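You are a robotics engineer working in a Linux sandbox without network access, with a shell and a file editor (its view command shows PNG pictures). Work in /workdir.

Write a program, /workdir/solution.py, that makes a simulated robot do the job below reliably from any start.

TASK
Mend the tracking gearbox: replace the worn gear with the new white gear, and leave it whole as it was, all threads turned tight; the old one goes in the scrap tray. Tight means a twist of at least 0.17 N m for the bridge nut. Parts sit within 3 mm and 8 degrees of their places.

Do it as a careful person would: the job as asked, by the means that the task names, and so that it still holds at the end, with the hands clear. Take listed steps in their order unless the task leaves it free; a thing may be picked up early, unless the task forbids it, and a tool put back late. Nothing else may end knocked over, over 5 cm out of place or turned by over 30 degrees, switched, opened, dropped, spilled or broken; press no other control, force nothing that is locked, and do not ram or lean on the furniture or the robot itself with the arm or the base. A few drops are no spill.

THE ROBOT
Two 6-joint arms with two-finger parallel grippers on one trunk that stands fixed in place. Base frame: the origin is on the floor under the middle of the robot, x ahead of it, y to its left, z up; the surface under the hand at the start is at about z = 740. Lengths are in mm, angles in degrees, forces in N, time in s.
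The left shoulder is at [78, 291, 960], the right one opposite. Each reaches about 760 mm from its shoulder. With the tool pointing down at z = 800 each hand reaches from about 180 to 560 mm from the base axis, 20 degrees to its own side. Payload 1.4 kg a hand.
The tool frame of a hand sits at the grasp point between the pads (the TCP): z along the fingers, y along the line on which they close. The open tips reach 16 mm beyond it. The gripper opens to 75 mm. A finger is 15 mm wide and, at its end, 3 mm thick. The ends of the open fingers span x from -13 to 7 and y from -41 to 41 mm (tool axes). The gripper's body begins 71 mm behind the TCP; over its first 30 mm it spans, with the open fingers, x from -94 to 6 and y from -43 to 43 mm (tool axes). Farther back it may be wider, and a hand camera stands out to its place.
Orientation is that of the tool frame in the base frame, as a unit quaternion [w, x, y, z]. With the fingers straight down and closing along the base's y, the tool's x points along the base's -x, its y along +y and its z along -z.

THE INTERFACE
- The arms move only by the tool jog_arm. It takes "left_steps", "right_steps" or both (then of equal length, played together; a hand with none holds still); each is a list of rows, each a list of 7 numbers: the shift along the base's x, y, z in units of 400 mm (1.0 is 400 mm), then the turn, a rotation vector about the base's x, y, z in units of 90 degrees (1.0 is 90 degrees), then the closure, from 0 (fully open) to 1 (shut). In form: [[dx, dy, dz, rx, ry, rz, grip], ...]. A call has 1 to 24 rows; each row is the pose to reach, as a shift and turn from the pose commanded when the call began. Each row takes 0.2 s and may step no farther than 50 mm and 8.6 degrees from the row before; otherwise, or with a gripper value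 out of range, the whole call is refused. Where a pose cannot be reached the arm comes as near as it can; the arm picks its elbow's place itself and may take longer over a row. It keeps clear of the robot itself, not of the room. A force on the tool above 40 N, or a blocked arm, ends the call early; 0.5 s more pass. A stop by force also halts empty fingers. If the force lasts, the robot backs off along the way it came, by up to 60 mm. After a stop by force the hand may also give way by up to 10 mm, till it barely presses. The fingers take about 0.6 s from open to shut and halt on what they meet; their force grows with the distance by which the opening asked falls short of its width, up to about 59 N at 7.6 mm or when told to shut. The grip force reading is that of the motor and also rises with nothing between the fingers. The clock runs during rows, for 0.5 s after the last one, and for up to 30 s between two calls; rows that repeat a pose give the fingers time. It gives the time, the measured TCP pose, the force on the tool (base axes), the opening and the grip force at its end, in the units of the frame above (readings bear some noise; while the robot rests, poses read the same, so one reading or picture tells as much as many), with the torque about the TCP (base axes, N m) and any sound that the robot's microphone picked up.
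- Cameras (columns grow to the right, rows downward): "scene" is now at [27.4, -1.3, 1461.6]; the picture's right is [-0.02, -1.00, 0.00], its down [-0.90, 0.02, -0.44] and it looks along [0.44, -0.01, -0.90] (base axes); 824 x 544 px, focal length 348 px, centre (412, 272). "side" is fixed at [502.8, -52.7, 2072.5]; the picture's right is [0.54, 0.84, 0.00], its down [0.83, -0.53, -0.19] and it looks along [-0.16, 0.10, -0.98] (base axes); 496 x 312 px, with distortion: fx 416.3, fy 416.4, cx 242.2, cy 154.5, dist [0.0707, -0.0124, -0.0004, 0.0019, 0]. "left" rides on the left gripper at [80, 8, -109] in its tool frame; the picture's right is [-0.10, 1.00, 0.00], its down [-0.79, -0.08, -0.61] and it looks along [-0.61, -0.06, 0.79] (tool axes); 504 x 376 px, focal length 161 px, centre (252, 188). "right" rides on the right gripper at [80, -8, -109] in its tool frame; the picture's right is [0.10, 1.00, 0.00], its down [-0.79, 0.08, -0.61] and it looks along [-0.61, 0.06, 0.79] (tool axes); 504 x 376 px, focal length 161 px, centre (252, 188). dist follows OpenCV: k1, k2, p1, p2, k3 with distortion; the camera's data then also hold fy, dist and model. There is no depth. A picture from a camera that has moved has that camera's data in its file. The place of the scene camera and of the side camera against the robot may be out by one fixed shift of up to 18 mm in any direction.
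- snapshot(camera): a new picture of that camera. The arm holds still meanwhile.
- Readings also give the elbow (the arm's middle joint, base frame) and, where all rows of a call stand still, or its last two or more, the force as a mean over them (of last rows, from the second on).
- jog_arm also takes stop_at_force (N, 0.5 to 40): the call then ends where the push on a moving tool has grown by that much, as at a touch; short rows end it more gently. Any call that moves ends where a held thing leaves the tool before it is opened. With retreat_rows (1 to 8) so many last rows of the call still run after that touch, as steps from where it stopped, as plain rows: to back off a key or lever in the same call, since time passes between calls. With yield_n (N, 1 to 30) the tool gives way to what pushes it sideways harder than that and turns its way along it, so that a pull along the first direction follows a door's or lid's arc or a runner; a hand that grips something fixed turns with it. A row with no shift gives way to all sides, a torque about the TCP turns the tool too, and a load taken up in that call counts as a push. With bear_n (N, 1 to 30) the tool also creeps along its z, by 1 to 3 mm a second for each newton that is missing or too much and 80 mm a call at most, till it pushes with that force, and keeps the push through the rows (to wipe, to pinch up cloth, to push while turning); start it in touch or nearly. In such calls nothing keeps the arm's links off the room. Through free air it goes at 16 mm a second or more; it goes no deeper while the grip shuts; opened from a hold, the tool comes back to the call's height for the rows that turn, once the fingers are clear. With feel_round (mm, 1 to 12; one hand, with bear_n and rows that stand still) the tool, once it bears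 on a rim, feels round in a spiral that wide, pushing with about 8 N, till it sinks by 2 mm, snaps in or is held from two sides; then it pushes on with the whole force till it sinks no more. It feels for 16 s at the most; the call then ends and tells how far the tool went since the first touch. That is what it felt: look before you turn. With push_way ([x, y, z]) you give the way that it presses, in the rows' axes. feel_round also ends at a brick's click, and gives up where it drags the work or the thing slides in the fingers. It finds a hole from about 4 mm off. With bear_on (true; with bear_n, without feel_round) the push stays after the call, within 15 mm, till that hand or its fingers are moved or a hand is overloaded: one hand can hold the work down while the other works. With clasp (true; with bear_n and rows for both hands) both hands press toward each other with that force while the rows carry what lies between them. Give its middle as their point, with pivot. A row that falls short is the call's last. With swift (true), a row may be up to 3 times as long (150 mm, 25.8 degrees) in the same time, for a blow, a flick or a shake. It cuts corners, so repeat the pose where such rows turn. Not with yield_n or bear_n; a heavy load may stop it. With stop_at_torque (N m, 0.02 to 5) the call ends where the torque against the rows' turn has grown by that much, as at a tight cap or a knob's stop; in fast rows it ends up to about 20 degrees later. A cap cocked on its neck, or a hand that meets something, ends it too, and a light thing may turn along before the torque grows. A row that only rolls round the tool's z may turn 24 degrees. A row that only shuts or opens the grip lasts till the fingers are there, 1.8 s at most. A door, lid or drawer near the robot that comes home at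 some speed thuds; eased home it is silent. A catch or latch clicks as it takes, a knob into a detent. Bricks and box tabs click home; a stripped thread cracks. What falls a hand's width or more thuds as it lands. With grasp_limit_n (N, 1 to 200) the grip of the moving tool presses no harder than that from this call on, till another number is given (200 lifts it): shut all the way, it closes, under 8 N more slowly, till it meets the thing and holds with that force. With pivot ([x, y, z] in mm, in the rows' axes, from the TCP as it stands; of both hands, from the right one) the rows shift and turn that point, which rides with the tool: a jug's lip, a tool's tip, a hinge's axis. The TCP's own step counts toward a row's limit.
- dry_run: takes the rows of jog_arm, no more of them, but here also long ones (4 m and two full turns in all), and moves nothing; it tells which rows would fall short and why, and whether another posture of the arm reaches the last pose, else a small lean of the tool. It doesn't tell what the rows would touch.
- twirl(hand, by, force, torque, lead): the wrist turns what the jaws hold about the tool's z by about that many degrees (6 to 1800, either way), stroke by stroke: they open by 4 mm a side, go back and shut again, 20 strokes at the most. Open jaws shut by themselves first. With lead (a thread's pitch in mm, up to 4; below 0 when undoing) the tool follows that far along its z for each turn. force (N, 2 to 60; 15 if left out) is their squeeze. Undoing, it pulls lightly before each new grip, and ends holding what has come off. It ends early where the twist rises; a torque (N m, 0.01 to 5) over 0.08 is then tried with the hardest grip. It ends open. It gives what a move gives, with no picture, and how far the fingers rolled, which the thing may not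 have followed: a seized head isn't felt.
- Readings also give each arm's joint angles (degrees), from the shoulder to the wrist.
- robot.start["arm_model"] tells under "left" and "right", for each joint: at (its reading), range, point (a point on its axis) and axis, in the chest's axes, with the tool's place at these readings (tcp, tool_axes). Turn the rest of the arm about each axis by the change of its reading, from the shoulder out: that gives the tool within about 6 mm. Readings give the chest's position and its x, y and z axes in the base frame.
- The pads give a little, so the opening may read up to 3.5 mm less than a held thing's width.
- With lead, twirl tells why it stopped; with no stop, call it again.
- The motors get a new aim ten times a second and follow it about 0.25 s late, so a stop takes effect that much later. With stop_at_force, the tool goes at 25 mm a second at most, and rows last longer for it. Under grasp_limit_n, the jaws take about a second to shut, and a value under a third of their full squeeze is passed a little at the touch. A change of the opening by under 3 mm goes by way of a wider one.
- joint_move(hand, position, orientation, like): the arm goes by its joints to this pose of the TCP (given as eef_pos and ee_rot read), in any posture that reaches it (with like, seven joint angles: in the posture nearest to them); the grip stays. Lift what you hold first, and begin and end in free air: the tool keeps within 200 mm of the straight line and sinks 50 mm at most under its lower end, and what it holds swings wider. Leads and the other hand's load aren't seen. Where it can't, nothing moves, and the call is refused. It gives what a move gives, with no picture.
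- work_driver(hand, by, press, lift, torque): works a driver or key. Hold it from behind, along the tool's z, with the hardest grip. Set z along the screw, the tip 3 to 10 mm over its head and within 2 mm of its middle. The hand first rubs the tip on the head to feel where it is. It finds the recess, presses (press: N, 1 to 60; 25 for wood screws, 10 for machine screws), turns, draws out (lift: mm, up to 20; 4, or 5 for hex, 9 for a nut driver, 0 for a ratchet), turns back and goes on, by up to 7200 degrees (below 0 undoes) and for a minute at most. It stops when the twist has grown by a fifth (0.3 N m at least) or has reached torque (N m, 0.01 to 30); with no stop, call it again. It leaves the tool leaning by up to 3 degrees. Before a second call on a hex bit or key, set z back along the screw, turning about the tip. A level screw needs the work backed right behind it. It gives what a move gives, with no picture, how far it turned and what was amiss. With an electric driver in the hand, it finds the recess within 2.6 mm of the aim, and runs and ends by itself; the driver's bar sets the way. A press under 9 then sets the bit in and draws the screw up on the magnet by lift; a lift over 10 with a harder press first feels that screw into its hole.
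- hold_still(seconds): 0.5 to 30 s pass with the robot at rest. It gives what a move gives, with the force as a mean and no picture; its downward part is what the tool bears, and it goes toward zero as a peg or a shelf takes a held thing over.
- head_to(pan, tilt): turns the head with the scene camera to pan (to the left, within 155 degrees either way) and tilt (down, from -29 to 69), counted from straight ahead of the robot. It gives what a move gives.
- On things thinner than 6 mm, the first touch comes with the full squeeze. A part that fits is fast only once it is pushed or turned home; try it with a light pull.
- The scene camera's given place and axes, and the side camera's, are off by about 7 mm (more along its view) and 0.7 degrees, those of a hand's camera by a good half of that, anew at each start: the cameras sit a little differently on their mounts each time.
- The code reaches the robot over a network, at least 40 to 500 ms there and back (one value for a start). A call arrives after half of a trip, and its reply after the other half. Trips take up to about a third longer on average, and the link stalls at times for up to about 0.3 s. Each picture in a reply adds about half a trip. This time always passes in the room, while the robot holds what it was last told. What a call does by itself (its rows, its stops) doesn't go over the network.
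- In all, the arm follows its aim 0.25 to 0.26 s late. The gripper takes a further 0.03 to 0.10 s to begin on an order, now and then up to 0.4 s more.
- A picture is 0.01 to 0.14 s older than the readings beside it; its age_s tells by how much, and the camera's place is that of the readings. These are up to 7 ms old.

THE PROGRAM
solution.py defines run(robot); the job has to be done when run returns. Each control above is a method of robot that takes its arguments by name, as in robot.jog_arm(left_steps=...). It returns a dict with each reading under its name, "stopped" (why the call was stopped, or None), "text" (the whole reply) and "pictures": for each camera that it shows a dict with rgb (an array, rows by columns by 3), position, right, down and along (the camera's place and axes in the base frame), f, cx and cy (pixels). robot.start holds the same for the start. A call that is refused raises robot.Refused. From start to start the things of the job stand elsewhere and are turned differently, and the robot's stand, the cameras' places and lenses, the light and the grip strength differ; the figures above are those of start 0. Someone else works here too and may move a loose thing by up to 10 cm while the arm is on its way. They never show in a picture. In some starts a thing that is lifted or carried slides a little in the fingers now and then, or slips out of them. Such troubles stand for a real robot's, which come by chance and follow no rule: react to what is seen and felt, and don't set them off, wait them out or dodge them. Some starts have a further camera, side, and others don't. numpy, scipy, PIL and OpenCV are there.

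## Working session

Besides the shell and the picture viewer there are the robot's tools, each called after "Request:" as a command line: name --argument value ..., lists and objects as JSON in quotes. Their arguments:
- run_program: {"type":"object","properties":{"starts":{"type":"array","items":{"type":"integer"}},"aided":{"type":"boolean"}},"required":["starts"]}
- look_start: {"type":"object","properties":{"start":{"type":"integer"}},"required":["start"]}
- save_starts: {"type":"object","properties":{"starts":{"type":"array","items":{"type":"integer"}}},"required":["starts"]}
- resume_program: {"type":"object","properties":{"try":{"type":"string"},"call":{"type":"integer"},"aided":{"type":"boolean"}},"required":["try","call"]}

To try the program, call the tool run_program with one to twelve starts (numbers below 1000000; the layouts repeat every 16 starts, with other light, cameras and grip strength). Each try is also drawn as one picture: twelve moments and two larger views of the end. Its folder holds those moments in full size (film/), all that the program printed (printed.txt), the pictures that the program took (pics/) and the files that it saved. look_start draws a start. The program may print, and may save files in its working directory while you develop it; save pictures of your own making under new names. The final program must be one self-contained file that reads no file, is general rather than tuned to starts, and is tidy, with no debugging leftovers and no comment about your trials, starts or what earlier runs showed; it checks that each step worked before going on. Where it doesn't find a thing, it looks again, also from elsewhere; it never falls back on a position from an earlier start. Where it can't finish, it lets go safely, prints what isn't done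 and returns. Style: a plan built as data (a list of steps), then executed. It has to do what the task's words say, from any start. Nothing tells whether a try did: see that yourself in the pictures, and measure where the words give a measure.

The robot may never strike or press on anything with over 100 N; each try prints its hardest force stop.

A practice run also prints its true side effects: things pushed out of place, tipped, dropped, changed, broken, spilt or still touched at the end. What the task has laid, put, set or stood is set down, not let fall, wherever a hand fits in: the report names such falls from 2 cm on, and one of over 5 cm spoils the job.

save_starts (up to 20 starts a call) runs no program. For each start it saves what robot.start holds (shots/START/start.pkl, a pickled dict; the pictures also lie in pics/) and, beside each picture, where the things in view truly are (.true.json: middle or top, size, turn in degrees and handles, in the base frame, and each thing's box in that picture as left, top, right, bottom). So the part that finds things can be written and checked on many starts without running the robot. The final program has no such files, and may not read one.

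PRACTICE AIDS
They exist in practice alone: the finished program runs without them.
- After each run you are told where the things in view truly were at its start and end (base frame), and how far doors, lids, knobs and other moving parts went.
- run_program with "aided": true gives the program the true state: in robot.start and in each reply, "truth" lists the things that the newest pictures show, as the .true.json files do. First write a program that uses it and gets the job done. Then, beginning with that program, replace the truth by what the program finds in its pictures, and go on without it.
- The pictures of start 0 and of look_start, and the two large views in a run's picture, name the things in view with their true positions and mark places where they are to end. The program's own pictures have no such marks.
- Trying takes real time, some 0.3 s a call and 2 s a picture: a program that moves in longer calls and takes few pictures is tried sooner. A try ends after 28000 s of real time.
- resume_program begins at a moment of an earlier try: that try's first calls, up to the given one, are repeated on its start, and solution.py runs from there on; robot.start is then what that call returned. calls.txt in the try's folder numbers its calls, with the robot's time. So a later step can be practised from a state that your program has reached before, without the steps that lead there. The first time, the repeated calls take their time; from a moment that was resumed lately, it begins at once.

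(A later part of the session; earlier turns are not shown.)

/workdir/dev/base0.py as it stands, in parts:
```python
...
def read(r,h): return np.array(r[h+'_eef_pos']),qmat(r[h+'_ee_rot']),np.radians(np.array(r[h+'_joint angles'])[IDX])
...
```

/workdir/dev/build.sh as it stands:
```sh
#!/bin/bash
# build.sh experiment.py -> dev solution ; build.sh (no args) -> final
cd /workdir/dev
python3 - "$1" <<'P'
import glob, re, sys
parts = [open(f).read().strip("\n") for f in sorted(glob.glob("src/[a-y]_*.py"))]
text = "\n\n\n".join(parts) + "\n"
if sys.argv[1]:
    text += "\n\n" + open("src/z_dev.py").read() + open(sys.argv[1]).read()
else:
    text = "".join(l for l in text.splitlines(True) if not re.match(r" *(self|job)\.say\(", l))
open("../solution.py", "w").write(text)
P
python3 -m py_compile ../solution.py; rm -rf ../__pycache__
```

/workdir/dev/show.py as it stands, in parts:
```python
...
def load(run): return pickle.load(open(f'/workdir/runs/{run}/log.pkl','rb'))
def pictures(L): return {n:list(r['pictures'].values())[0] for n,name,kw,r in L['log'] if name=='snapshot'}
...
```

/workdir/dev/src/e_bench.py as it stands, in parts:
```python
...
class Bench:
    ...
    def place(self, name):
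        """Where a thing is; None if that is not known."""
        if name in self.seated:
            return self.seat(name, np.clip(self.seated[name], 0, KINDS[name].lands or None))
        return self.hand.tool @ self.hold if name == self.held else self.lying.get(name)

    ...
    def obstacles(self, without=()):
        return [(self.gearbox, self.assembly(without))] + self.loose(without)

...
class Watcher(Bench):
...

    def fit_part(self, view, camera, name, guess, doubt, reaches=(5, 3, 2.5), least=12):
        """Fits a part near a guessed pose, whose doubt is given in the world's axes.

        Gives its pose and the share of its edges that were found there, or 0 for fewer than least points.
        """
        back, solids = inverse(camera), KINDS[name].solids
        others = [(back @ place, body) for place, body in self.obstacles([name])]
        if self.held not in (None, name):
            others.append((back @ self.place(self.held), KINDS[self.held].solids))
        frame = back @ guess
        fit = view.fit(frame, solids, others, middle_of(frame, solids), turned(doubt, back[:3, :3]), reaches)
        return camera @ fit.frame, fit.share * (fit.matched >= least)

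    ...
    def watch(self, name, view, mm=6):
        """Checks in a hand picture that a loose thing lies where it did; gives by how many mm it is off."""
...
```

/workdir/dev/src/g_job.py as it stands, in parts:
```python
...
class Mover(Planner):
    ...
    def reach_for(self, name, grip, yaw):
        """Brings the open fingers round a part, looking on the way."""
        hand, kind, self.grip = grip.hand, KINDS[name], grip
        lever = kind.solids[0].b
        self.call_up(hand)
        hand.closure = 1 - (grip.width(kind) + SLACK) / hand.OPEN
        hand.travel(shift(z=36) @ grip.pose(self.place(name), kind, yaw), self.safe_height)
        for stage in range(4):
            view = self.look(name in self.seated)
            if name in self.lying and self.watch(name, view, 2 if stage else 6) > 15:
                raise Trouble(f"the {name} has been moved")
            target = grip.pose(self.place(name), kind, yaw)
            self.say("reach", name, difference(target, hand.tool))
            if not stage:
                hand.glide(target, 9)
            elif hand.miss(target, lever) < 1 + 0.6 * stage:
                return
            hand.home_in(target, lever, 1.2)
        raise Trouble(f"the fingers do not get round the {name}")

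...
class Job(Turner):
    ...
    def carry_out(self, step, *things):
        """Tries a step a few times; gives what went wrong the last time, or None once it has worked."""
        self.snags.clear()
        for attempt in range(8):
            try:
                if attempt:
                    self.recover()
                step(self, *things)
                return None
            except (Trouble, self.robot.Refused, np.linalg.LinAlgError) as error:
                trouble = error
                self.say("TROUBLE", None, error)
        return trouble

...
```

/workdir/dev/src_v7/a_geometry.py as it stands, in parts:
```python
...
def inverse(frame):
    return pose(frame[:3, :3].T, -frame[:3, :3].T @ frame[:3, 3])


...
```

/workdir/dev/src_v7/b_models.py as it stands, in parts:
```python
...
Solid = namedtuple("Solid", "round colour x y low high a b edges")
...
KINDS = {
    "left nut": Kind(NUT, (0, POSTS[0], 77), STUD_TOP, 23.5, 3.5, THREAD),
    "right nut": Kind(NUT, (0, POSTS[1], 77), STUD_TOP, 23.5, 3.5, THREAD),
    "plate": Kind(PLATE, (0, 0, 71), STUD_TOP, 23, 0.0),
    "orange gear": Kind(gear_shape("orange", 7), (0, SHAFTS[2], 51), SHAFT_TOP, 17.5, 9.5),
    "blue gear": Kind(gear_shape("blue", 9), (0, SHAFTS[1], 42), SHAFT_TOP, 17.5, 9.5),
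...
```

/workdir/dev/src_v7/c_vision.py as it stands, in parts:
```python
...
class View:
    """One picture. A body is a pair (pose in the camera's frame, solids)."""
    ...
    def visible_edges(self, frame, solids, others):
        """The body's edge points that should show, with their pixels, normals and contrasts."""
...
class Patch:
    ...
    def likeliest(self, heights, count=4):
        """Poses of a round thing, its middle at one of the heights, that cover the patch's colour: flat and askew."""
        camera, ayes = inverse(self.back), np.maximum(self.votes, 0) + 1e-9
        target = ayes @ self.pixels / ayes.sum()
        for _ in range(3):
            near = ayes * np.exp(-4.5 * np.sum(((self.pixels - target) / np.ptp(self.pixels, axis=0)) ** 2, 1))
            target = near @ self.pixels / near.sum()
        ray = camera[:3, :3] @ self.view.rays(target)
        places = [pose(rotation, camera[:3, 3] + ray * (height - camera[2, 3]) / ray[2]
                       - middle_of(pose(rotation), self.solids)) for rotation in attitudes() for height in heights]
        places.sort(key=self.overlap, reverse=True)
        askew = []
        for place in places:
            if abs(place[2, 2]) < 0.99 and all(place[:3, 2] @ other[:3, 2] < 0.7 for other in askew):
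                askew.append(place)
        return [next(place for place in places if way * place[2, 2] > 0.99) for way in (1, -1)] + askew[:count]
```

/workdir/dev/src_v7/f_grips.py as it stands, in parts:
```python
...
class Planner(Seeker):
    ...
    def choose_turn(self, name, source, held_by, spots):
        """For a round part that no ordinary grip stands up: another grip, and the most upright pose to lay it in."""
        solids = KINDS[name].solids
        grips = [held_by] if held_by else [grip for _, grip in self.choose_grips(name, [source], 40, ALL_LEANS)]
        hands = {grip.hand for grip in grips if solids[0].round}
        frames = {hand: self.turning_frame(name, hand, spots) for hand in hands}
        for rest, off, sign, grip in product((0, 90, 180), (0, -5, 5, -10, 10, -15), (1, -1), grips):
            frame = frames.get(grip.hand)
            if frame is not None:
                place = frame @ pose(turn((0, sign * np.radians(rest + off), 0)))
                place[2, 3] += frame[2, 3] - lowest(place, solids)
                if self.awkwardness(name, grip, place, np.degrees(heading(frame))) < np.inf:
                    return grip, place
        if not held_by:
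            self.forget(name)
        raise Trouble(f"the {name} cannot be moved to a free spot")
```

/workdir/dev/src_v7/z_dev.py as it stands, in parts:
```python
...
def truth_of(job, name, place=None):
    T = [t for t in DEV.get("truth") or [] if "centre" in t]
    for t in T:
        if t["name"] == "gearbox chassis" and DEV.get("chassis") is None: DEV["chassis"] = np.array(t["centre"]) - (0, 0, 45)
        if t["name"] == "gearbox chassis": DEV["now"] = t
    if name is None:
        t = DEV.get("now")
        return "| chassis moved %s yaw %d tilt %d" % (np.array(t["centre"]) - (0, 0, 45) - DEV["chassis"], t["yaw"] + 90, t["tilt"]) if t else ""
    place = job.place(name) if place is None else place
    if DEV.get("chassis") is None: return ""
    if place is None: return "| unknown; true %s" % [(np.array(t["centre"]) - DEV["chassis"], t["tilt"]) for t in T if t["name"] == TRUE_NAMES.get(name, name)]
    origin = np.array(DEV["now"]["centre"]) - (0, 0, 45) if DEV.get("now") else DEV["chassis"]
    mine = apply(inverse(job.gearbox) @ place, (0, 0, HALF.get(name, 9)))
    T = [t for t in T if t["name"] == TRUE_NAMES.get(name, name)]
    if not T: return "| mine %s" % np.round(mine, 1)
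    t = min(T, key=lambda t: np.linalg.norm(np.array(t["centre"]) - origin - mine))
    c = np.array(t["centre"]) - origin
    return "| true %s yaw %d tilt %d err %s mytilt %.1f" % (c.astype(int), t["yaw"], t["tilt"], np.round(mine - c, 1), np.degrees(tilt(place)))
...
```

```bash
cd /workdir/dev; awk '/DROPPED/,0' ../runs/025_start4/trace.txt | grep -v MARK | cut -c1-190 | sed -e 's/chassis moved//' | head -24; echo; awk '/DROPPED/,0' ../runs/025_start10/trace.txt | grep -v MARK | cut -c1-190 | sed -e 's/chassis moved//' | head -24
```

```text
DROPPED 156 right nut board (29.294687082800124, -149.71720457374693) lean 34.730821935012514
  161 review  413 0.94 [-0.2 -0.1  0.1  0.   0.   0. ] L gap 74.9 Fz 1 Mz 0.02 |  [0. 0. 0.] yaw 0 tilt 0
  165 true  491 0.9  [-0.4  1.4 -0.4  0.3 -0.3  0.1] R gap 74.9 Fz -1 Mz 0.03 |  [0. 0. 0.] yaw 0 tilt 0
  165 hunt right nut span 400 score 1.40 rival 1.17 | true [  71 -117    7] yaw -75 tilt 180 err [0.3 0.3 0.3] mytilt 180.0
  168 true  385 0.89  [ 0.6  0.9 -0.6  0.1 -0.2  0.1] R gap 74.9 Fz 2 Mz 0.02 |  [0. 0. 0.] yaw 0 tilt 0
  168 hunt right nut span 70 score 1.70 rival 1.09 | true [  71 -117    7] yaw -75 tilt 180 err [0.5 1.  0.5] mytilt 180.0
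  168 relay right nut right -140 179.97 100.0 R gap 74.9 Fz 2 Mz 0.02 | true [  71 -117    7] yaw -75 tilt 180 err [0.5 1.  0.5] mytilt 180.0
  174 true  109 0.72  [-0.7  0.1  0.4 -0.   0.2 -0.2] R gap 38.0 Fz 1 Mz 0.02 |  [0. 0. 0.] yaw 0 tilt 0
  174 confirm right nut False 0.0 R gap 38.0 Fz 1 Mz 0.02 | true [  71 -117    7] yaw -75 tilt 180 err [0.5 1.  0.5] mytilt 180.0
TROUBLE 174 Trouble('the right nut is not where it was')
  182 review  413 0.94 [-0.2 -0.1  0.1  0.   0.  -0. ] L gap 74.9 Fz 1 Mz 0.02 |  [0. 0. 0.] yaw 0 tilt 0
  186 true  503 0.93  [-0.8  0.7 -0.3  0.2 -0.3  0.1] R gap 74.9 Fz -1 Mz -0.01 |  [0. 0. 0.] yaw 0 tilt 0
  186 hunt right nut span 400 score 1.60 rival 1.32 | true [  71 -117    7] yaw -75 tilt 180 err [0.5 0.4 0.4] mytilt 180.0
  190 true  416 0.89  [-0.   0.5 -0.9  0.1 -0.1  0. ] R gap 74.9 Fz 0 Mz 0.01 |  [0. 0. 0.] yaw 0 tilt 0
  190 hunt right nut span 70 score 1.80 rival 1.15 | true [  71 -117    7] yaw -75 tilt 180 err [1.  0.6 0.3] mytilt 180.0
  190 relay right nut left -140 179.96 100.0 R gap 74.9 Fz 0 Mz 0.01 | true [  71 -117    7] yaw -75 tilt 180 err [1.  0.6 0.3] mytilt 180.0
  197 true  406 0.87 wide [-4.4 -3.7  0.6  0.6  0.9 -0.1] L gap 74.9 Fz 0 Mz -0.06 |  [0. 0. 0.] yaw 0 tilt 0
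  200 true  405 0.87 wide [ 1.  -1.7 -3.   0.7  0.7 -0.1] L gap 74.9 Fz 0 Mz 0.04 |  [0. 0. 0.] yaw 0 tilt 0
  203 true  406 0.86 wide [ 1.4 -2.2  0.3  0.4  1.1  0.1] L gap 74.9 Fz -1 Mz -0.06 |  [0. 0. 0.] yaw 0 tilt 0
  207 true  35 0.24  [-1.6 -1.9 -2.1  0.6  0.4 -0.2] L gap 38.0 Fz 1 Mz -0.03 |  [0. 0. 0.] yaw 0 tilt 0
  207 confirm right nut False 0.0 L gap 38.0 Fz 1 Mz -0.03 | true [  71 -117    7] yaw -75 tilt 180 err [1.  0.6 0.3] mytilt 180.0
TROUBLE 207 Trouble('the right nut is not where it was')
  217 review  412 0.93 [-0.2 -0.2  0.1  0.   0.   0. ] L gap 52.0 Fz 1 Mz 0.03 |  [0. 0. 0.] yaw 0 tilt 0
  221 true  501 0.94  [-0.2  0.1 -0.5  0.1 -0.2  0. ] R gap 74.9 Fz -2 Mz -0.02 |  [0. 0. 0.] yaw 0 tilt 0

DROPPED 107 right nut board (-73.79768182979564, -115.49636870791167) lean -4.374026674367421
  113 review  398 0.89 [ 1.5 -0.4  0.   0.   0.   0.7] L gap 74.9 Fz 1 Mz 0.01 |  [1. 0. 0.] yaw 1 tilt 0
  117 true  250 0.88  [ 0.   0.   0.9  0.   0.2 -0.2] R gap 74.6 Fz -1 Mz 0.02 |  [1. 0. 0.] yaw 1 tilt 0
  117 hunt right nut span 400 score 1.59 rival 1.23 | true [-146 -222   -2] yaw -101 tilt 180 err [-2.8  2.3  0.5] mytilt 180.0
  120 true  0 0.0  [ 0. -0.  0.  0.  0.  0.] R gap 74.6 Fz 1 Mz 0.02 |  [1. 0. 0.] yaw 1 tilt 0
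  120 hunt right nut span 70 score 1.87 rival 1.41 | true [-146 -222   -2] yaw -101 tilt 180 err [-1.7 -0.6  0.6] mytilt 180.0
  137 relay right nut right 145 179.96 95.0 R gap 74.6 Fz 1 Mz 0.02 | true [-146 -222   -2] yaw -101 tilt 180 err [-1.7 -0.6  0.6] mytilt 180.0
  142 true  78 0.86  [ 1.2  2.6 -0.7 -0.1  0.1  0. ] R gap 37.4 Fz 1 Mz 0.01 |  [1. 0. 0.] yaw 1 tilt 0
  142 confirm right nut True 0.88 R gap 37.4 Fz 1 Mz 0.01 | true [-146 -222   -2] yaw -101 tilt 180 err [-2.1  2.8  0.5] mytilt 180.0
  142 reach right nut [ -0.2   3.7 -38.6  -0.   -0.6  -0.1] R gap 37.4 Fz 1 Mz 0.01 | true [-146 -222   -2] yaw -101 tilt 180 err [-2.1  2.8  0.5] mytilt 180.0
  146 home [ 1.2 -0.7  8.5 -1.6 -0.3  0.4]
  148 home [ 1.7 -1.2  7.5 -1.1 -1.   0.2]
TROUBLE 148 Trouble('something is in the way of the right hand')
  157 review  398 0.89 [ 1.5 -0.4  0.  -0.   0.   0.7] L gap 74.9 Fz 1 Mz 0.01 |  [ 1. -1.  0.] yaw 1 tilt 0
  174 relay right nut right 145 179.99 95.0 L gap 74.9 Fz 1 Mz 0.01 | true [-146 -221   -2] yaw -101 tilt 180 err [-2.1  1.8  0.5] mytilt 180.0
  177 true  73 0.81  [ 0.2  0.4 -0.4  0.1  0.1 -0.1] R gap 37.2 Fz 2 Mz 0.01 |  [ 1. -1.  0.] yaw 1 tilt 0
  177 confirm right nut True 0.87 R gap 37.2 Fz 2 Mz 0.01 | true [-146 -221   -2] yaw -101 tilt 180 err [-2.3  2.2  0.6] mytilt 180.0
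  177 reach right nut [  2.5   1.1 -31.6  -0.9  -0.9   0.4] R gap 37.2 Fz 2 Mz 0.01 | true [-146 -221   -2] yaw -101 tilt 180 err [-2.3  2.2  0.6] mytilt 180.0
  181 home [ 1.5  0.9  7.8 -1.3 -0.5  0.7]
  183 home [ 1.7 -0.3  7.1 -0.3 -0.8 -0. ]
TROUBLE 183 Trouble('something is in the way of the right hand')
  192 review  402 0.9 [ 1.6 -0.5  0.  -0.   0.   0.7] L gap 74.9 Fz 1 Mz 0.01 |  [ 2. -1.  0.] yaw 1 tilt 0
  209 relay right nut right 145 179.99 95.0 L gap 74.9 Fz 1 Mz 0.01 | true [-147 -221   -2] yaw -101 tilt 180 err [-1.3  2.2  0.6] mytilt 180.0
  212 true  75 0.82  [-0.1  0.7 -0.3  0.1  0.1  0. ] R gap 38.2 Fz 2 Mz 0.01 |  [ 2. -1.  0.] yaw 1 tilt 0
```

```bash
cd /workdir/dev; python3 - <<'E'
def edit(p,pairs):
    s=open(p).read()
    for a,b in pairs:
        assert s.count(a)==1,(a,s.count(a)); s=s.replace(a,b)
    open(p,'w').write(s)
edit('src/c_vision.py',[("            near = ayes * np.exp(-4.5 * np.sum(((self.pixels - target) / np.ptp(self.pixels, axis=0)) ** 2, 1))",
"            near = ayes * np.exp(-4.5 * np.sum(((self.pixels - target) / (np.ptp(self.pixels, axis=0) + 1)) ** 2, 1))")])
edit('src/e_bench.py',[('''    def fit_part(self, view, camera, name, guess, doubt, reaches=(5, 3, 2.5), least=12):
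''','''    def screens(self, camera, name):
        """All that could hide a thing, in the camera's frame."""
        bodies = self.obstacles([name])
        if self.held not in (None, name):
            bodies.append((self.place(self.held), KINDS[self.held].solids))
        return [(inverse(camera) @ place, solids) for place, solids in bodies]

    def is_hidden(self, view, name):
        camera = self.hand.camera
        edges = view.visible_edges(inverse(camera) @ self.place(name), KINDS[name].solids, self.screens(camera, name))
        return len(edges[0]) < 18

    def fit_part(self, view, camera, name, guess, doubt, reaches=(5, 3, 2.5), least=12):
'''),('''        back, solids = inverse(camera), KINDS[name].solids
        others = [(back @ place, body) for place, body in self.obstacles([name])]
        if self.held not in (None, name):
            others.append((back @ self.place(self.held), KINDS[self.held].solids))
        frame = back @ guess
''','''        back, solids, others = inverse(camera), KINDS[name].solids, self.screens(camera, name)
        frame = back @ guess
''')])
edit('src/g_job.py',[("            if name in self.lying and self.watch(name, view, 2 if stage else 6) > 15:",
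"            if name in self.lying and not self.is_hidden(view, name) and self.watch(name, view, 2 if stage else 6) > 15:"),
("(Trouble, self.robot.Refused, np.linalg.LinAlgError)","(Trouble, self.robot.Refused, ValueError)")])
edit('src/f_grips.py',[('''        for rest, off, sign, grip in product((0, 90, 180), (0, -5, 5, -10, 10, -15), (1, -1), grips):
''','''        options = product((0, 90, 180), (0, -5, 5, -10, 10, -15), (1, -1), grips)
        for rest, off, sign, grip in sorted(options, key=lambda option: self.snags[option[-1]]):
''')])
E
./build.sh exp/drop.py
cat > t51.py <<'E'
from show import *
import glob
# how many edge points show at the close looks of reach_for (recorded fits of lying parts)
import collections
for run in sys.argv[1:]:
    L=load(run); P=pictures(L); T=open(f'/workdir/runs/{run}/trace.txt').read().split('\n')
    pics=[int(l.split()[0]) for l in T if ' confirm ' in l]
    out=[]
    for f in L['fits']:
        if f['pic'] in pics and f['solids'][0][1]!='dark' and P[f['pic']]['rgb'].shape[1]==504:
            v=View(P[f['pic']]); v.free=np.unpackbits(f['free'])[:v.free.size].reshape(v.free.shape).astype(np.float32)
            S=[Solid(*x) for x in f['solids']]; O=[(Q,[Solid(*x) for x in SS]) for Q,SS in f['others']]
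            out.append('%s%d'%(S[0].colour[:2],len(v.visible_edges(f['guess'],S,O)[0])))
    print(run,' '.join(out))
E
timeout 500 python3 -u t51.py 024_start219 024_start163 025_start4 024_start133
```

```text
024_start219 br61 br53 br43 br43 br43 br53 br43 br43 br43 br53 br43 br43 br43 br31 br44 br40 br68 st200 st200 or118 bl118 wo90 wo90 re64 wo113 wh118 wh94 wh116 wh120 wh85 bl120 bl86 bl84 or119 or95 st232 st232 st238 st245 br68 br68 br68 br68 re138 wo113
024_start163 br68 br60 st222 st222 or117 bl117 wo79 wo79 re89 wo115 wh118 wh93 wh115 wh116 wh90 bl118 bl93 or119 or94 st230 st230 st235 st234 br61 br68 br68 br62 re138 wo112
025_start4 br61 br61 br68 br0 br3 br0 br0 br0 br2 br0 br7
024_start133 br60 br61 st149 st150 or115 bl116 wo86 wo86 re109 wo111 wh117 wh94 wh90 bl118 bl91 or117 or119 or92 or92 st232 st234 st217 st215 st213 st213 br62 br68 br62 br68 re131 wo112
```

Request:
run_program --starts '[4,10]' --aided true

```text
start 4: the program ran to its end; ended at 560 s after 267 calls; force stops 0; side effects: none; picture: runs/026_start4/film.png
truly, at the start (base frame, mm): white gear middle [354.0, 167.0, 758.0], turned 148.0 degrees; blue gear middle [475.0, 97.0, 800.0], turned -86.0 degrees; orange gear middle [475.0, 59.0, 809.0], turned -86.0 degrees; bridge plate middle [475.0, 110.0, 823.0], turned -90.0 degrees; bridge nut middle [475.0, 215.0, 833.0], turned -90.0 degrees; bridge nut middle [475.0, 5.0, 833.0], turned -90.0 degrees; worn gear middle [475.0, 134.0, 791.0], turned -86.0 degrees; scrap tray top [530.0, -120.0, 753.0], turned -90.0 degrees; gearbox chassis middle [475.0, 110.0, 794.0], turned -90.0 degrees; gearbox board middle [505.0, 110.0, 749.0], turned -90.0 degrees; scrap tray middle [530.0, -120.0, 761.0],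 turned -90.0 degrees
truly, at the end (base frame, mm): white gear middle [354.0, 167.0, 758.0], turned 148.0 degrees; blue gear middle [475.0, 97.0, 800.0], turned -86.0 degrees; orange gear middle [475.0, 59.0, 809.0], turned -86.0 degrees; bridge plate middle [475.0, 110.0, 823.0], turned -90.0 degrees; bridge nut middle [475.0, 215.0, 833.0], turned -90.0 degrees; bridge nut middle [557.0, -43.0, 756.0], turned -166.0 degrees; worn gear middle [475.0, 134.0, 791.0], turned -86.0 degrees; scrap tray top [530.0, -120.0, 753.0], turned -90.0 degrees; scrap tray middle [530.0, -120.0, 761.0], turned -90.0 degrees; gearbox board middle [505.0, 110.0, 749.0], turned -90.0 degrees; gearbox chassis middle [475.0, 110.0, 794.0], turned -90.0 degrees; gearbox leaflet middle [794.0, 99.0, 873.0], turned -86.0 degrees; yellow lead middle [663.0, -348.0, 743.0]; yellow plug middle [778.0, -316.0, 747.0], turned -90.0 degrees; yellow plug middle [778.0, -380.0, 747.0], turned -90.0 degrees; red lead middle [663.0, -473.0, 743.0]
1 drops 8 ok; NOW | true [  82 -153    7] yaw -166 tilt 0 err [0.5 0.5 0.5] mytilt 0.0 []

start 10: the program ran to its end; ended at 1183 s after 678 calls; force stops 0; side effects: none; picture: runs/026_start10/film.png
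truly, at the start (base frame, mm): white gear middle [369.0, 103.0, 758.0], turned 28.0 degrees; blue gear middle [475.0, -4.0, 800.0], turned -86.0 degrees; orange gear middle [475.0, -41.0, 809.0], turned -86.0 degrees; bridge plate middle [475.0, 10.0, 823.0], turned -90.0 degrees; bridge nut middle [475.0, 115.0, 833.0], turned -90.0 degrees; bridge nut middle [475.0, -95.0, 833.0], turned -90.0 degrees; worn gear middle [475.0, 34.0, 791.0], turned -86.0 degrees; scrap tray top [530.0, -220.0, 753.0], turned -90.0 degrees; gearbox chassis middle [475.0, 10.0, 794.0], turned -90.0 degrees; gearbox board middle [505.0, 10.0, 749.0], turned -90.0 degrees; scrap tray middle [530.0, -220.0, 761.0], turned -90.0 degrees
truly, at the end (base frame, mm): white gear middle [369.0, 103.0, 758.0], turned 28.0 degrees; blue gear middle [476.0, -4.0, 800.0], turned -89.0 degrees; orange gear middle [477.0, -41.0, 809.0], turned -86.0 degrees; bridge plate middle [476.0, 10.0, 823.0], turned -90.0 degrees; bridge nut middle [475.0, 115.0, 833.0], turned -89.0 degrees; bridge nut middle [375.0, -230.0, 756.0], turned -148.0 degrees; worn gear middle [477.0, 34.0, 791.0], turned -85.0 degrees; scrap tray top [530.0, -220.0, 753.0], turned -90.0 degrees; scrap tray middle [530.0, -220.0, 761.0], turned -90.0 degrees; gearbox chassis middle [476.0, 10.0, 794.0], turned -90.0 degrees; gearbox board middle [505.0, 10.0, 749.0], turned -90.0 degrees; yellow lead middle [663.0, -448.0, 743.0]
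5 drops 5 ok; NOW | true [-101 -240    7] yaw -148 tilt 0 err [-1.9  1.8  0.3] mytilt 0.0 [' right nut is not where it was', ' right nut is not where it was', ' right nut is not where it was', 's in the way of the right hand', 'cannot be moved to a free spot', ' right nut is not where it was']
```

```bash
cd /workdir/dev; awk '/DROPPED/,0' ../runs/026_start4/trace.txt | grep -v MARK | cut -c1-190 | sed -e 's/chassis moved//' | head -36
```

```text
DROPPED 155 right nut board (29.294687082800124, -149.71720457374693) lean 34.730821935012514
  161 review  418 0.95 [-0.1 -0.2  0.1  0.   0.   0. ] L gap 74.9 Fz 1 Mz 0.02 |  [0. 0. 0.] yaw 0 tilt 0
  165 true  504 0.92  [-1.1  1.7 -0.1  0.3 -0.4 -0. ] R gap 74.6 Fz -1 Mz 0.00 |  [0. 0. 0.] yaw 0 tilt 0
  165 hunt right nut span 400 score 1.86 rival 1.44 | true [  82 -153    7] yaw -166 tilt 0 err [ 0.5 -0.5  0.4] mytilt 0.0
  169 true  410 0.91  [ 0.6  1.3 -0.   0.1 -0.1 -0.1] R gap 74.6 Fz 2 Mz 0.02 |  [0. 0. 0.] yaw 0 tilt 0
  169 hunt right nut span 70 score 1.83 rival 1.32 | true [  82 -153    7] yaw -166 tilt 0 err [0.5 0.4 0.5] mytilt 0.0
RESULT take_off ('right nut',) None 169 332.4
NOW | true [  82 -153    7] yaw -166 tilt 0 err [0.5 0.4 0.5] mytilt 0.0
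could not drop the right nut cannot be moved to a free spot
  175 review  415 0.94 [-0.1 -0.2  0.1  0.   0.   0. ] L gap 74.9 Fz 1 Mz 0.02 |  [0. 0. 0.] yaw 0 tilt 0
  179 true  459 0.92  [-0.5  0.5 -0.7  0.2 -0.3  0. ] R gap 74.6 Fz 0 Mz 0.03 |  [0. 0. 0.] yaw 0 tilt 0
  179 hunt right nut span 400 score 1.86 rival 1.21 | true [  82 -153    7] yaw -166 tilt 0 err [0.7 0.1 0.4] mytilt 0.0
  183 true  404 0.9  [ 0.1  0.5 -0.3 -0.  -0.  -0. ] R gap 74.6 Fz 0 Mz 0.01 |  [0. 0. 0.] yaw 0 tilt 0
  183 hunt right nut span 70 score 1.86 rival 1.27 | true [  82 -153    7] yaw -166 tilt 0 err [ 0.6 -0.   0.6] mytilt 0.0
RESULT take_off ('right nut',) None 183 365.3
NOW | true [  82 -153    7] yaw -166 tilt 0 err [ 0.6 -0.   0.6] mytilt 0.0
could not drop the right nut cannot be moved to a free spot
  189 review  417 0.94 [-0.2 -0.2  0.1  0.   0.   0. ] L gap 74.9 Fz 1 Mz 0.02 |  [0. 0. 0.] yaw 0 tilt 0
  193 true  476 0.91  [-0.4  0.4 -0.7  0.2 -0.2  0. ] R gap 74.6 Fz -1 Mz 0.00 |  [0. 0. 0.] yaw 0 tilt 0
  193 hunt right nut span 400 score 1.99 rival 1.41 | true [  82 -153    7] yaw -166 tilt 0 err [0.5 0.1 0.4] mytilt 0.0
  197 true  398 0.91  [ 0.3  0.3 -0.2 -0.   0.  -0.1] R gap 74.6 Fz 1 Mz 0.02 |  [0. 0. 0.] yaw 0 tilt 0
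  197 hunt right nut span 70 score 1.88 rival 1.33 | true [  82 -153    7] yaw -166 tilt 0 err [0.5 0.5 0.5] mytilt 0.0
RESULT take_off ('right nut',) None 197 398.6
NOW | true [  82 -153    7] yaw -166 tilt 0 err [0.5 0.5 0.5] mytilt 0.0
could not drop the right nut cannot be moved to a free spot
  204 review  415 0.94 [-0.1 -0.2  0.1  0.   0.   0. ] L gap 74.9 Fz 1 Mz 0.02 |  [0. 0. 0.] yaw 0 tilt 0
  207 true  464 0.91  [-0.1 -0.3 -0.6  0.1 -0.2 -0. ] R gap 74.6 Fz -0 Mz 0.03 |  [0. 0. 0.] yaw 0 tilt 0
  207 hunt right nut span 400 score 1.86 rival 1.46 | true [  82 -153    7] yaw -166 tilt 0 err [0.3 0.4 0.4] mytilt 0.0
  210 true  410 0.92  [-0.2  0.7 -0.2 -0.  -0.   0. ] R gap 74.6 Fz 1 Mz -0.05 |  [0. 0. 0.] yaw 0 tilt 0
  210 hunt right nut span 70 score 1.79 rival 1.37 | true [  82 -153    7] yaw -166 tilt 0 err [0.4 0.1 0.5] mytilt 0.0
RESULT take_off ('right nut',) None 210 431.3
NOW | true [  82 -153    7] yaw -166 tilt 0 err [0.4 0.1 0.5] mytilt 0.0
could not drop the right nut cannot be moved to a free spot
  220 review  416 0.94 [-0.1 -0.2  0.1  0.   0.   0. ] L gap 74.9 Fz 1 Mz 0.02 |  [0. 0. 0.] yaw 0 tilt 0
  224 true  458 0.9  [-0.2 -0.4 -0.5  0.2 -0.2 -0.1] R gap 74.6 Fz -1 Mz 0.03 |  [0. 0. 0.] yaw 0 tilt 0
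  224 hunt right nut span 400 score 1.74 rival 1.36 | true [  82 -153    7] yaw -166 tilt 0 err [0.8 0.3 0.4] mytilt 0.0
```

```bash
cd /workdir/dev; cat t37.py; python3 t37.py $(ls ../runs | grep ^024_) 2>&1 | cut -c1-220
```

```text
import re,sys
for run in sys.argv[1:]:
    last=None; line=[]
    for l in open(f'/workdir/runs/{run}/trace.txt'):
        m=re.match(r'\s+(\d+) torque (\w+) nut (\S+) (\S+) (\S+) tips (\S+) ([LR]) gap (\S+) Fz (\S+) Mz (\S+) \| true \[.*?(\d+)\] yaw (\S+)',l)
        if not m: continue
        n=int(m[1]); op=float(m[8])>30
        if line and op and not lastop: print(run[4:],' '.join(line),end); line=[]
        if not line: line=['%s %s c%s:'%(m[2][0],m[7],m[5])]
        line.append('%s%d/%.0f'%('o' if op else '',round(100*float(m[10])),float(m[6]))); lastop=op; end='-> c%s z%s yaw %s'%(m[5],m[11],m[12])
    if line: print(run[4:],' '.join(line),end)
start132 l L c0.4: o4/6 o4/3 o2/6 3/6 9/6 7/6 9/6 6/6 7/6 4/6 6/6 8/6 2/6 7/6 6/6 2/6 -> c0.09 z85 yaw -68
start132 l L c0.06: o0/3 o1/8 o-1/5 7/5 12/5 7/4 14/4 14/4 16/4 21/4 24/4 26/4 34/4 38/4 -> c-0.09 z84 yaw -120
start132 r R c0.4: o2/1 o3/5 3/5 2/6 5/5 3/5 5/6 6/5 4/5 6/5 6/5 3/5 2/5 2/5 2/5 -> c0.08 z84 yaw 34
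start132 r R c0.06: o3/3 o-1/6 5/6 8/6 14/6 15/6 16/6 20/6 26/6 32/6 45/6 -> c-0.07 z84 yaw -12
start133 l L c0.4: o3/6 o7/7 o6/4 9/4 10/4 9/5 7/4 5/4 4/3 8/3 5/3 11/3 9/3 12/3 9/3 7/3 -> c0.09 z84 yaw -37
start133 l L c0.06: o4/5 o3/5 5/6 7/5 10/5 14/5 23/5 32/5 32/6 38/5 -> c-0.07 z84 yaw -84
start133 r R c0.4: o0/5 o5/5 4/5 5/5 5/5 4/5 8/5 5/5 7/6 3/5 7/5 2/5 9/5 6/6 4/6 -> c0.08 z84 yaw 94
start133 r R c0.06: o6/7 o4/5 6/5 13/5 11/5 20/5 20/5 32/5 40/5 -> c-0.06 z84 yaw 51
start137 l L c0.45: o1/6 o5/5 6/5 7/5 6/5 10/5 5/5 11/5 4/5 3/5 -1/5 3/5 9/5 8/5 4/5 -> c0.14 z85 yaw -37
start137 l L c0.11: o0/7 o2/6 2/5 3/5 8/5 6/5 10/5 8/5 17/5 22/5 26/5 32/5 31/5 -> c-0.09 z84 yaw -105
start137 r R c0.4: o4/8 o2/7 6/6 3/6 8/6 11/6 8/6 8/6 5/6 10/7 5/6 8/6 6/6 8/6 8/6 -> c0.08 z84 yaw 57
start137 r R c0.06: o1/6 o2/3 o4/5 5/5 10/5 15/5 17/5 23/5 30/5 44/5 -> c-0.04 z84 yaw 19
start140 l L c0.4: o2/5 o5/5 12/5 4/5 9/5 8/5 8/5 7/5 6/5 7/5 6/5 9/4 6/4 6/4 8/4 -> c0.08 z84 yaw -105
start140 l L c0.06: o2/5 o1/6 6/6 11/6 7/6 13/6 15/6 20/6 28/6 30/5 40/5 -> c-0.07 z84 yaw -149
start140 r R c0.4: o2/6 o3/5 3/5 7/5 9/5 6/5 8/5 9/5 6/5 8/5 10/5 11/5 8/5 11/4 6/4 -> c0.08 z84 yaw 75
start140 r R c0.06: o6/4 o2/5 1/5 5/5 10/5 11/5 28/5 29/5 36/5 40/5 -> c-0.09 z84 yaw 26
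start148 l L c0.4: o5/8 o4/5 7/5 8/5 5/5 7/5 6/5 6/5 8/5 6/5 6/5 4/5 8/5 4/5 8/5 -> c0.08 z84 yaw -81
start148 l L c0.06: o2/6 o4/5 7/5 8/5 15/5 20/5 26/5 30/5 34/5 43/5 -> c-0.06 z84 yaw -122
start148 r L c0.4: o5/3 o3/1 o1/6 6/6 4/6 9/6 5/6 7/6 5/5 6/5 6/5 2/5 6/6 3/6 4/6 5/5 -> c0.09 z85 yaw -60
start148 r L c0.06: o6/1 o4/9 o1/6 3/6 5/6 10/6 13/6 15/6 19/6 26/6 32/6 39/6 -> c-0.08 z84 yaw -111
start155 l L c0.45: o8/9 o1/5 6/5 7/5 4/5 8/5 9/5 8/5 11/5 8/5 9/5 7/5 6/5 8/5 4/4 -> c0.14 z85 yaw 4
start155 l L c0.11: o3/6 o2/2 o2/4 4/5 9/5 8/5 9/5 14/5 10/5 21/5 33/5 41/5 -> c-0.06 z84 yaw -59
start155 r R c0.4: o3/-2 o8/6 5/6 7/6 8/6 10/6 9/6 5/6 8/5 8/6 8/6 3/6 7/6 9/6 3/5 -> c0.08 z85 yaw -12
start155 r R c0.06: o4/1 o2/7 5/7 10/7 11/6 23/7 32/7 35/6 -> c-0.05 z84 yaw -53
start163 l L c0.4: o5/9 o1/5 5/6 7/5 4/5 5/5 6/5 7/5 7/5 4/5 2/5 8/5 6/5 2/5 7/5 -> c0.08 z84 yaw -71
start163 l L c0.06: o5/6 o4/3 o0/7 5/7 6/7 8/7 15/7 20/7 26/7 34/7 41/7 -> c-0.07 z84 yaw -118
start163 r L c0.4: o2/-0 o2/4 6/4 10/4 3/5 8/5 5/5 8/5 9/5 8/4 4/5 6/5 4/4 -> c0.14 z85 yaw -19
start163 r L c0.11: o3/2 o6/6 7/5 7/6 10/5 14/5 16/6 25/6 27/6 38/5 37/6 -> c-0.02 z84 yaw -72
start164 l L c0.4: o4/6 o6/4 7/5 8/5 4/5 8/4 6/5 5/5 9/4 8/4 2/4 9/4 5/4 1/4 8/4 -> c0.09 z85 yaw -70
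start164 l L c0.06: o4/7 o6/5 7/5 6/5 11/5 21/5 19/5 22/5 26/5 34/5 40/5 -> c-0.08 z84 yaw -121
start164 r R c0.4: o-2/-0 o2/4 7/4 6/4 8/4 4/4 8/4 7/3 3/4 4/4 5/4 6/4 9/4 3/4 5/4 2/4 -> c0.07 z84 yaw -46
start164 r R c0.05: o1/4 o3/5 5/5 0/5 7/5 9/4 20/4 25/4 29/4 46/5 -> c-0.1 z84 yaw -92
start179 l L c0.4: o3/9 o3/2 o7/6 10/6 3/6 8/6 7/6 5/7 5/7 5/6 7/6 5/6 6/6 7/6 9/6 1/6 -> c0.08 z84 yaw -68
start179 l L c0.06: o3/7 o4/3 o8/8 o4/4 5/4 7/4 8/4 21/4 23/4 22/4 26/4 31/4 40/4 42/4 -> c-0.09 z84 yaw -116
start179 r L c0.4: o3/-3 o5/7 6/7 9/7 8/7 7/7 8/7 10/7 6/7 9/7 7/7 7/7 6/7 -> c0.14 z85 yaw -55
start179 r L c0.11: o4/-1 o3/11 o6/5 4/6 5/6 11/6 12/6 11/6 16/6 17/7 25/7 30/7 32/6 42/6 -> c-0.08 z84 yaw -128
start195 l L c0.4: o2/10 o4/4 4/3 5/4 7/3 4/3 5/4 5/4 2/3 9/3 9/3 5/3 3/3 8/3 6/3 -> c0.08 z85 yaw -70
start195 l L c0.06: o4/7 o5/4 6/5 7/4 11/4 15/4 21/5 26/4 30/5 35/4 40/5 -> c-0.08 z84 yaw -120
start195 r L c0.4: o2/-1 o3/6 2/6 4/6 8/6 4/6 5/6 5/6 1/6 5/6 7/6 8/6 5/6 -> c0.14 z85 yaw -15
start195 r L c0.11: o0/2 o7/8 o2/5 12/5 7/5 8/5 8/5 8/5 9/4 7/4 10/5 9/5 16/5 15/5 19/5 20/5 -> c-0.17 z84 yaw -120
start195 r L c-0.18: o2/-0 o4/8 o4/6 25/6 24/6 37/6 43/6 -> c-0.21 z84 yaw -131
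start203 l L c0.4: o3/2 o4/4 1/5 3/4 5/4 6/5 4/4 4/4 1/5 6/5 1/4 4/4 4/4 3/5 4/4 -> c0.08 z85 yaw -12
start203 l L c0.06: o-4/4 o0/5 7/5 11/5 5/5 4/5 11/5 12/5 16/6 23/5 29/5 27/5 35/5 -> c-0.09 z84 yaw -65
start203 r R c0.4: o0/-2 o-2/8 o3/5 3/5 4/5 8/6 4/5 7/5 7/5 8/5 8/5 8/5 8/5 -1/5 -1/5 -2/5 -> c0.08 z84 yaw -7
start203 r R c0.06: o1/3 o2/6 4/6 7/6 13/6 15/6 14/6 17/6 26/6 31/6 35/7 -> c-0.07 z84 yaw -53
start219 l L c0.45: o6/10 o5/2 o3/2 o5/6 5/5 10/5 10/5 7/5 10/5 3/5 6/5 9/5 8/5 4/4 6/4 6/5 6/5 -> c0.14 z85 yaw 142
start219 l L c0.11: o4/6 o2/7 8/6 8/7 7/7 13/6 9/6 25/7 23/6 34/6 35/7 -> c-0.05 z84 yaw 86
start219 r R c0.4: o2/1 o6/5 7/5 7/5 7/5 4/5 6/5 6/5 10/5 6/5 5/5 5/5 7/6 8/5 5/5 -> c0.09 z85 yaw -5
start219 r R c0.06: o6/-1 o6/9 o0/6 7/6 3/6 10/6 13/6 21/6 18/6 28/6 37/6 37/6 -> c-0.08 z84 yaw -56
```

```bash
cd /workdir/dev; ./build.sh; python3 lint.py; wc /workdir/solution.py; ls
```

```text
  2053  12563 102283 /workdir/solution.py
ba.py
base0.py
build.sh
exp
fing.py
fit003.pkl
fit003b.pkl
fit004.pkl
kin0.py
lag.py
lib.py
lint.py
looks.py
m012.pkl
mont.py
pm.py
qe.pkl
show.py
src
src_v1
src_v2
src_v3
src_v4
src_v5
src_v6
src_v7
src_v7pre
t1.py
t10.py
t11.py
t12.py
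t13.py
t14.py
t15.py
t16.py
t17.py
t18.py
t19.py
t2.py
t20.py
t21.py
t22.py
t23.py
t24.py
t25.py
t26.py
t27.py
t28.py
t29.py
t3.py
t30.py
t31.py
t32.py
t33.py
t34.py
t35.py
t36.py
t37.py
t38.py
t39.py
t4.py
t40.py
t41.py
t42.py
t43.py
t44.py
t45.py
t46.py
t47.py
t48.py
t49.py
t5.py
t50.py
t51.py
t6.py
t7.py
t8.py
t9.py
vis0.py
```

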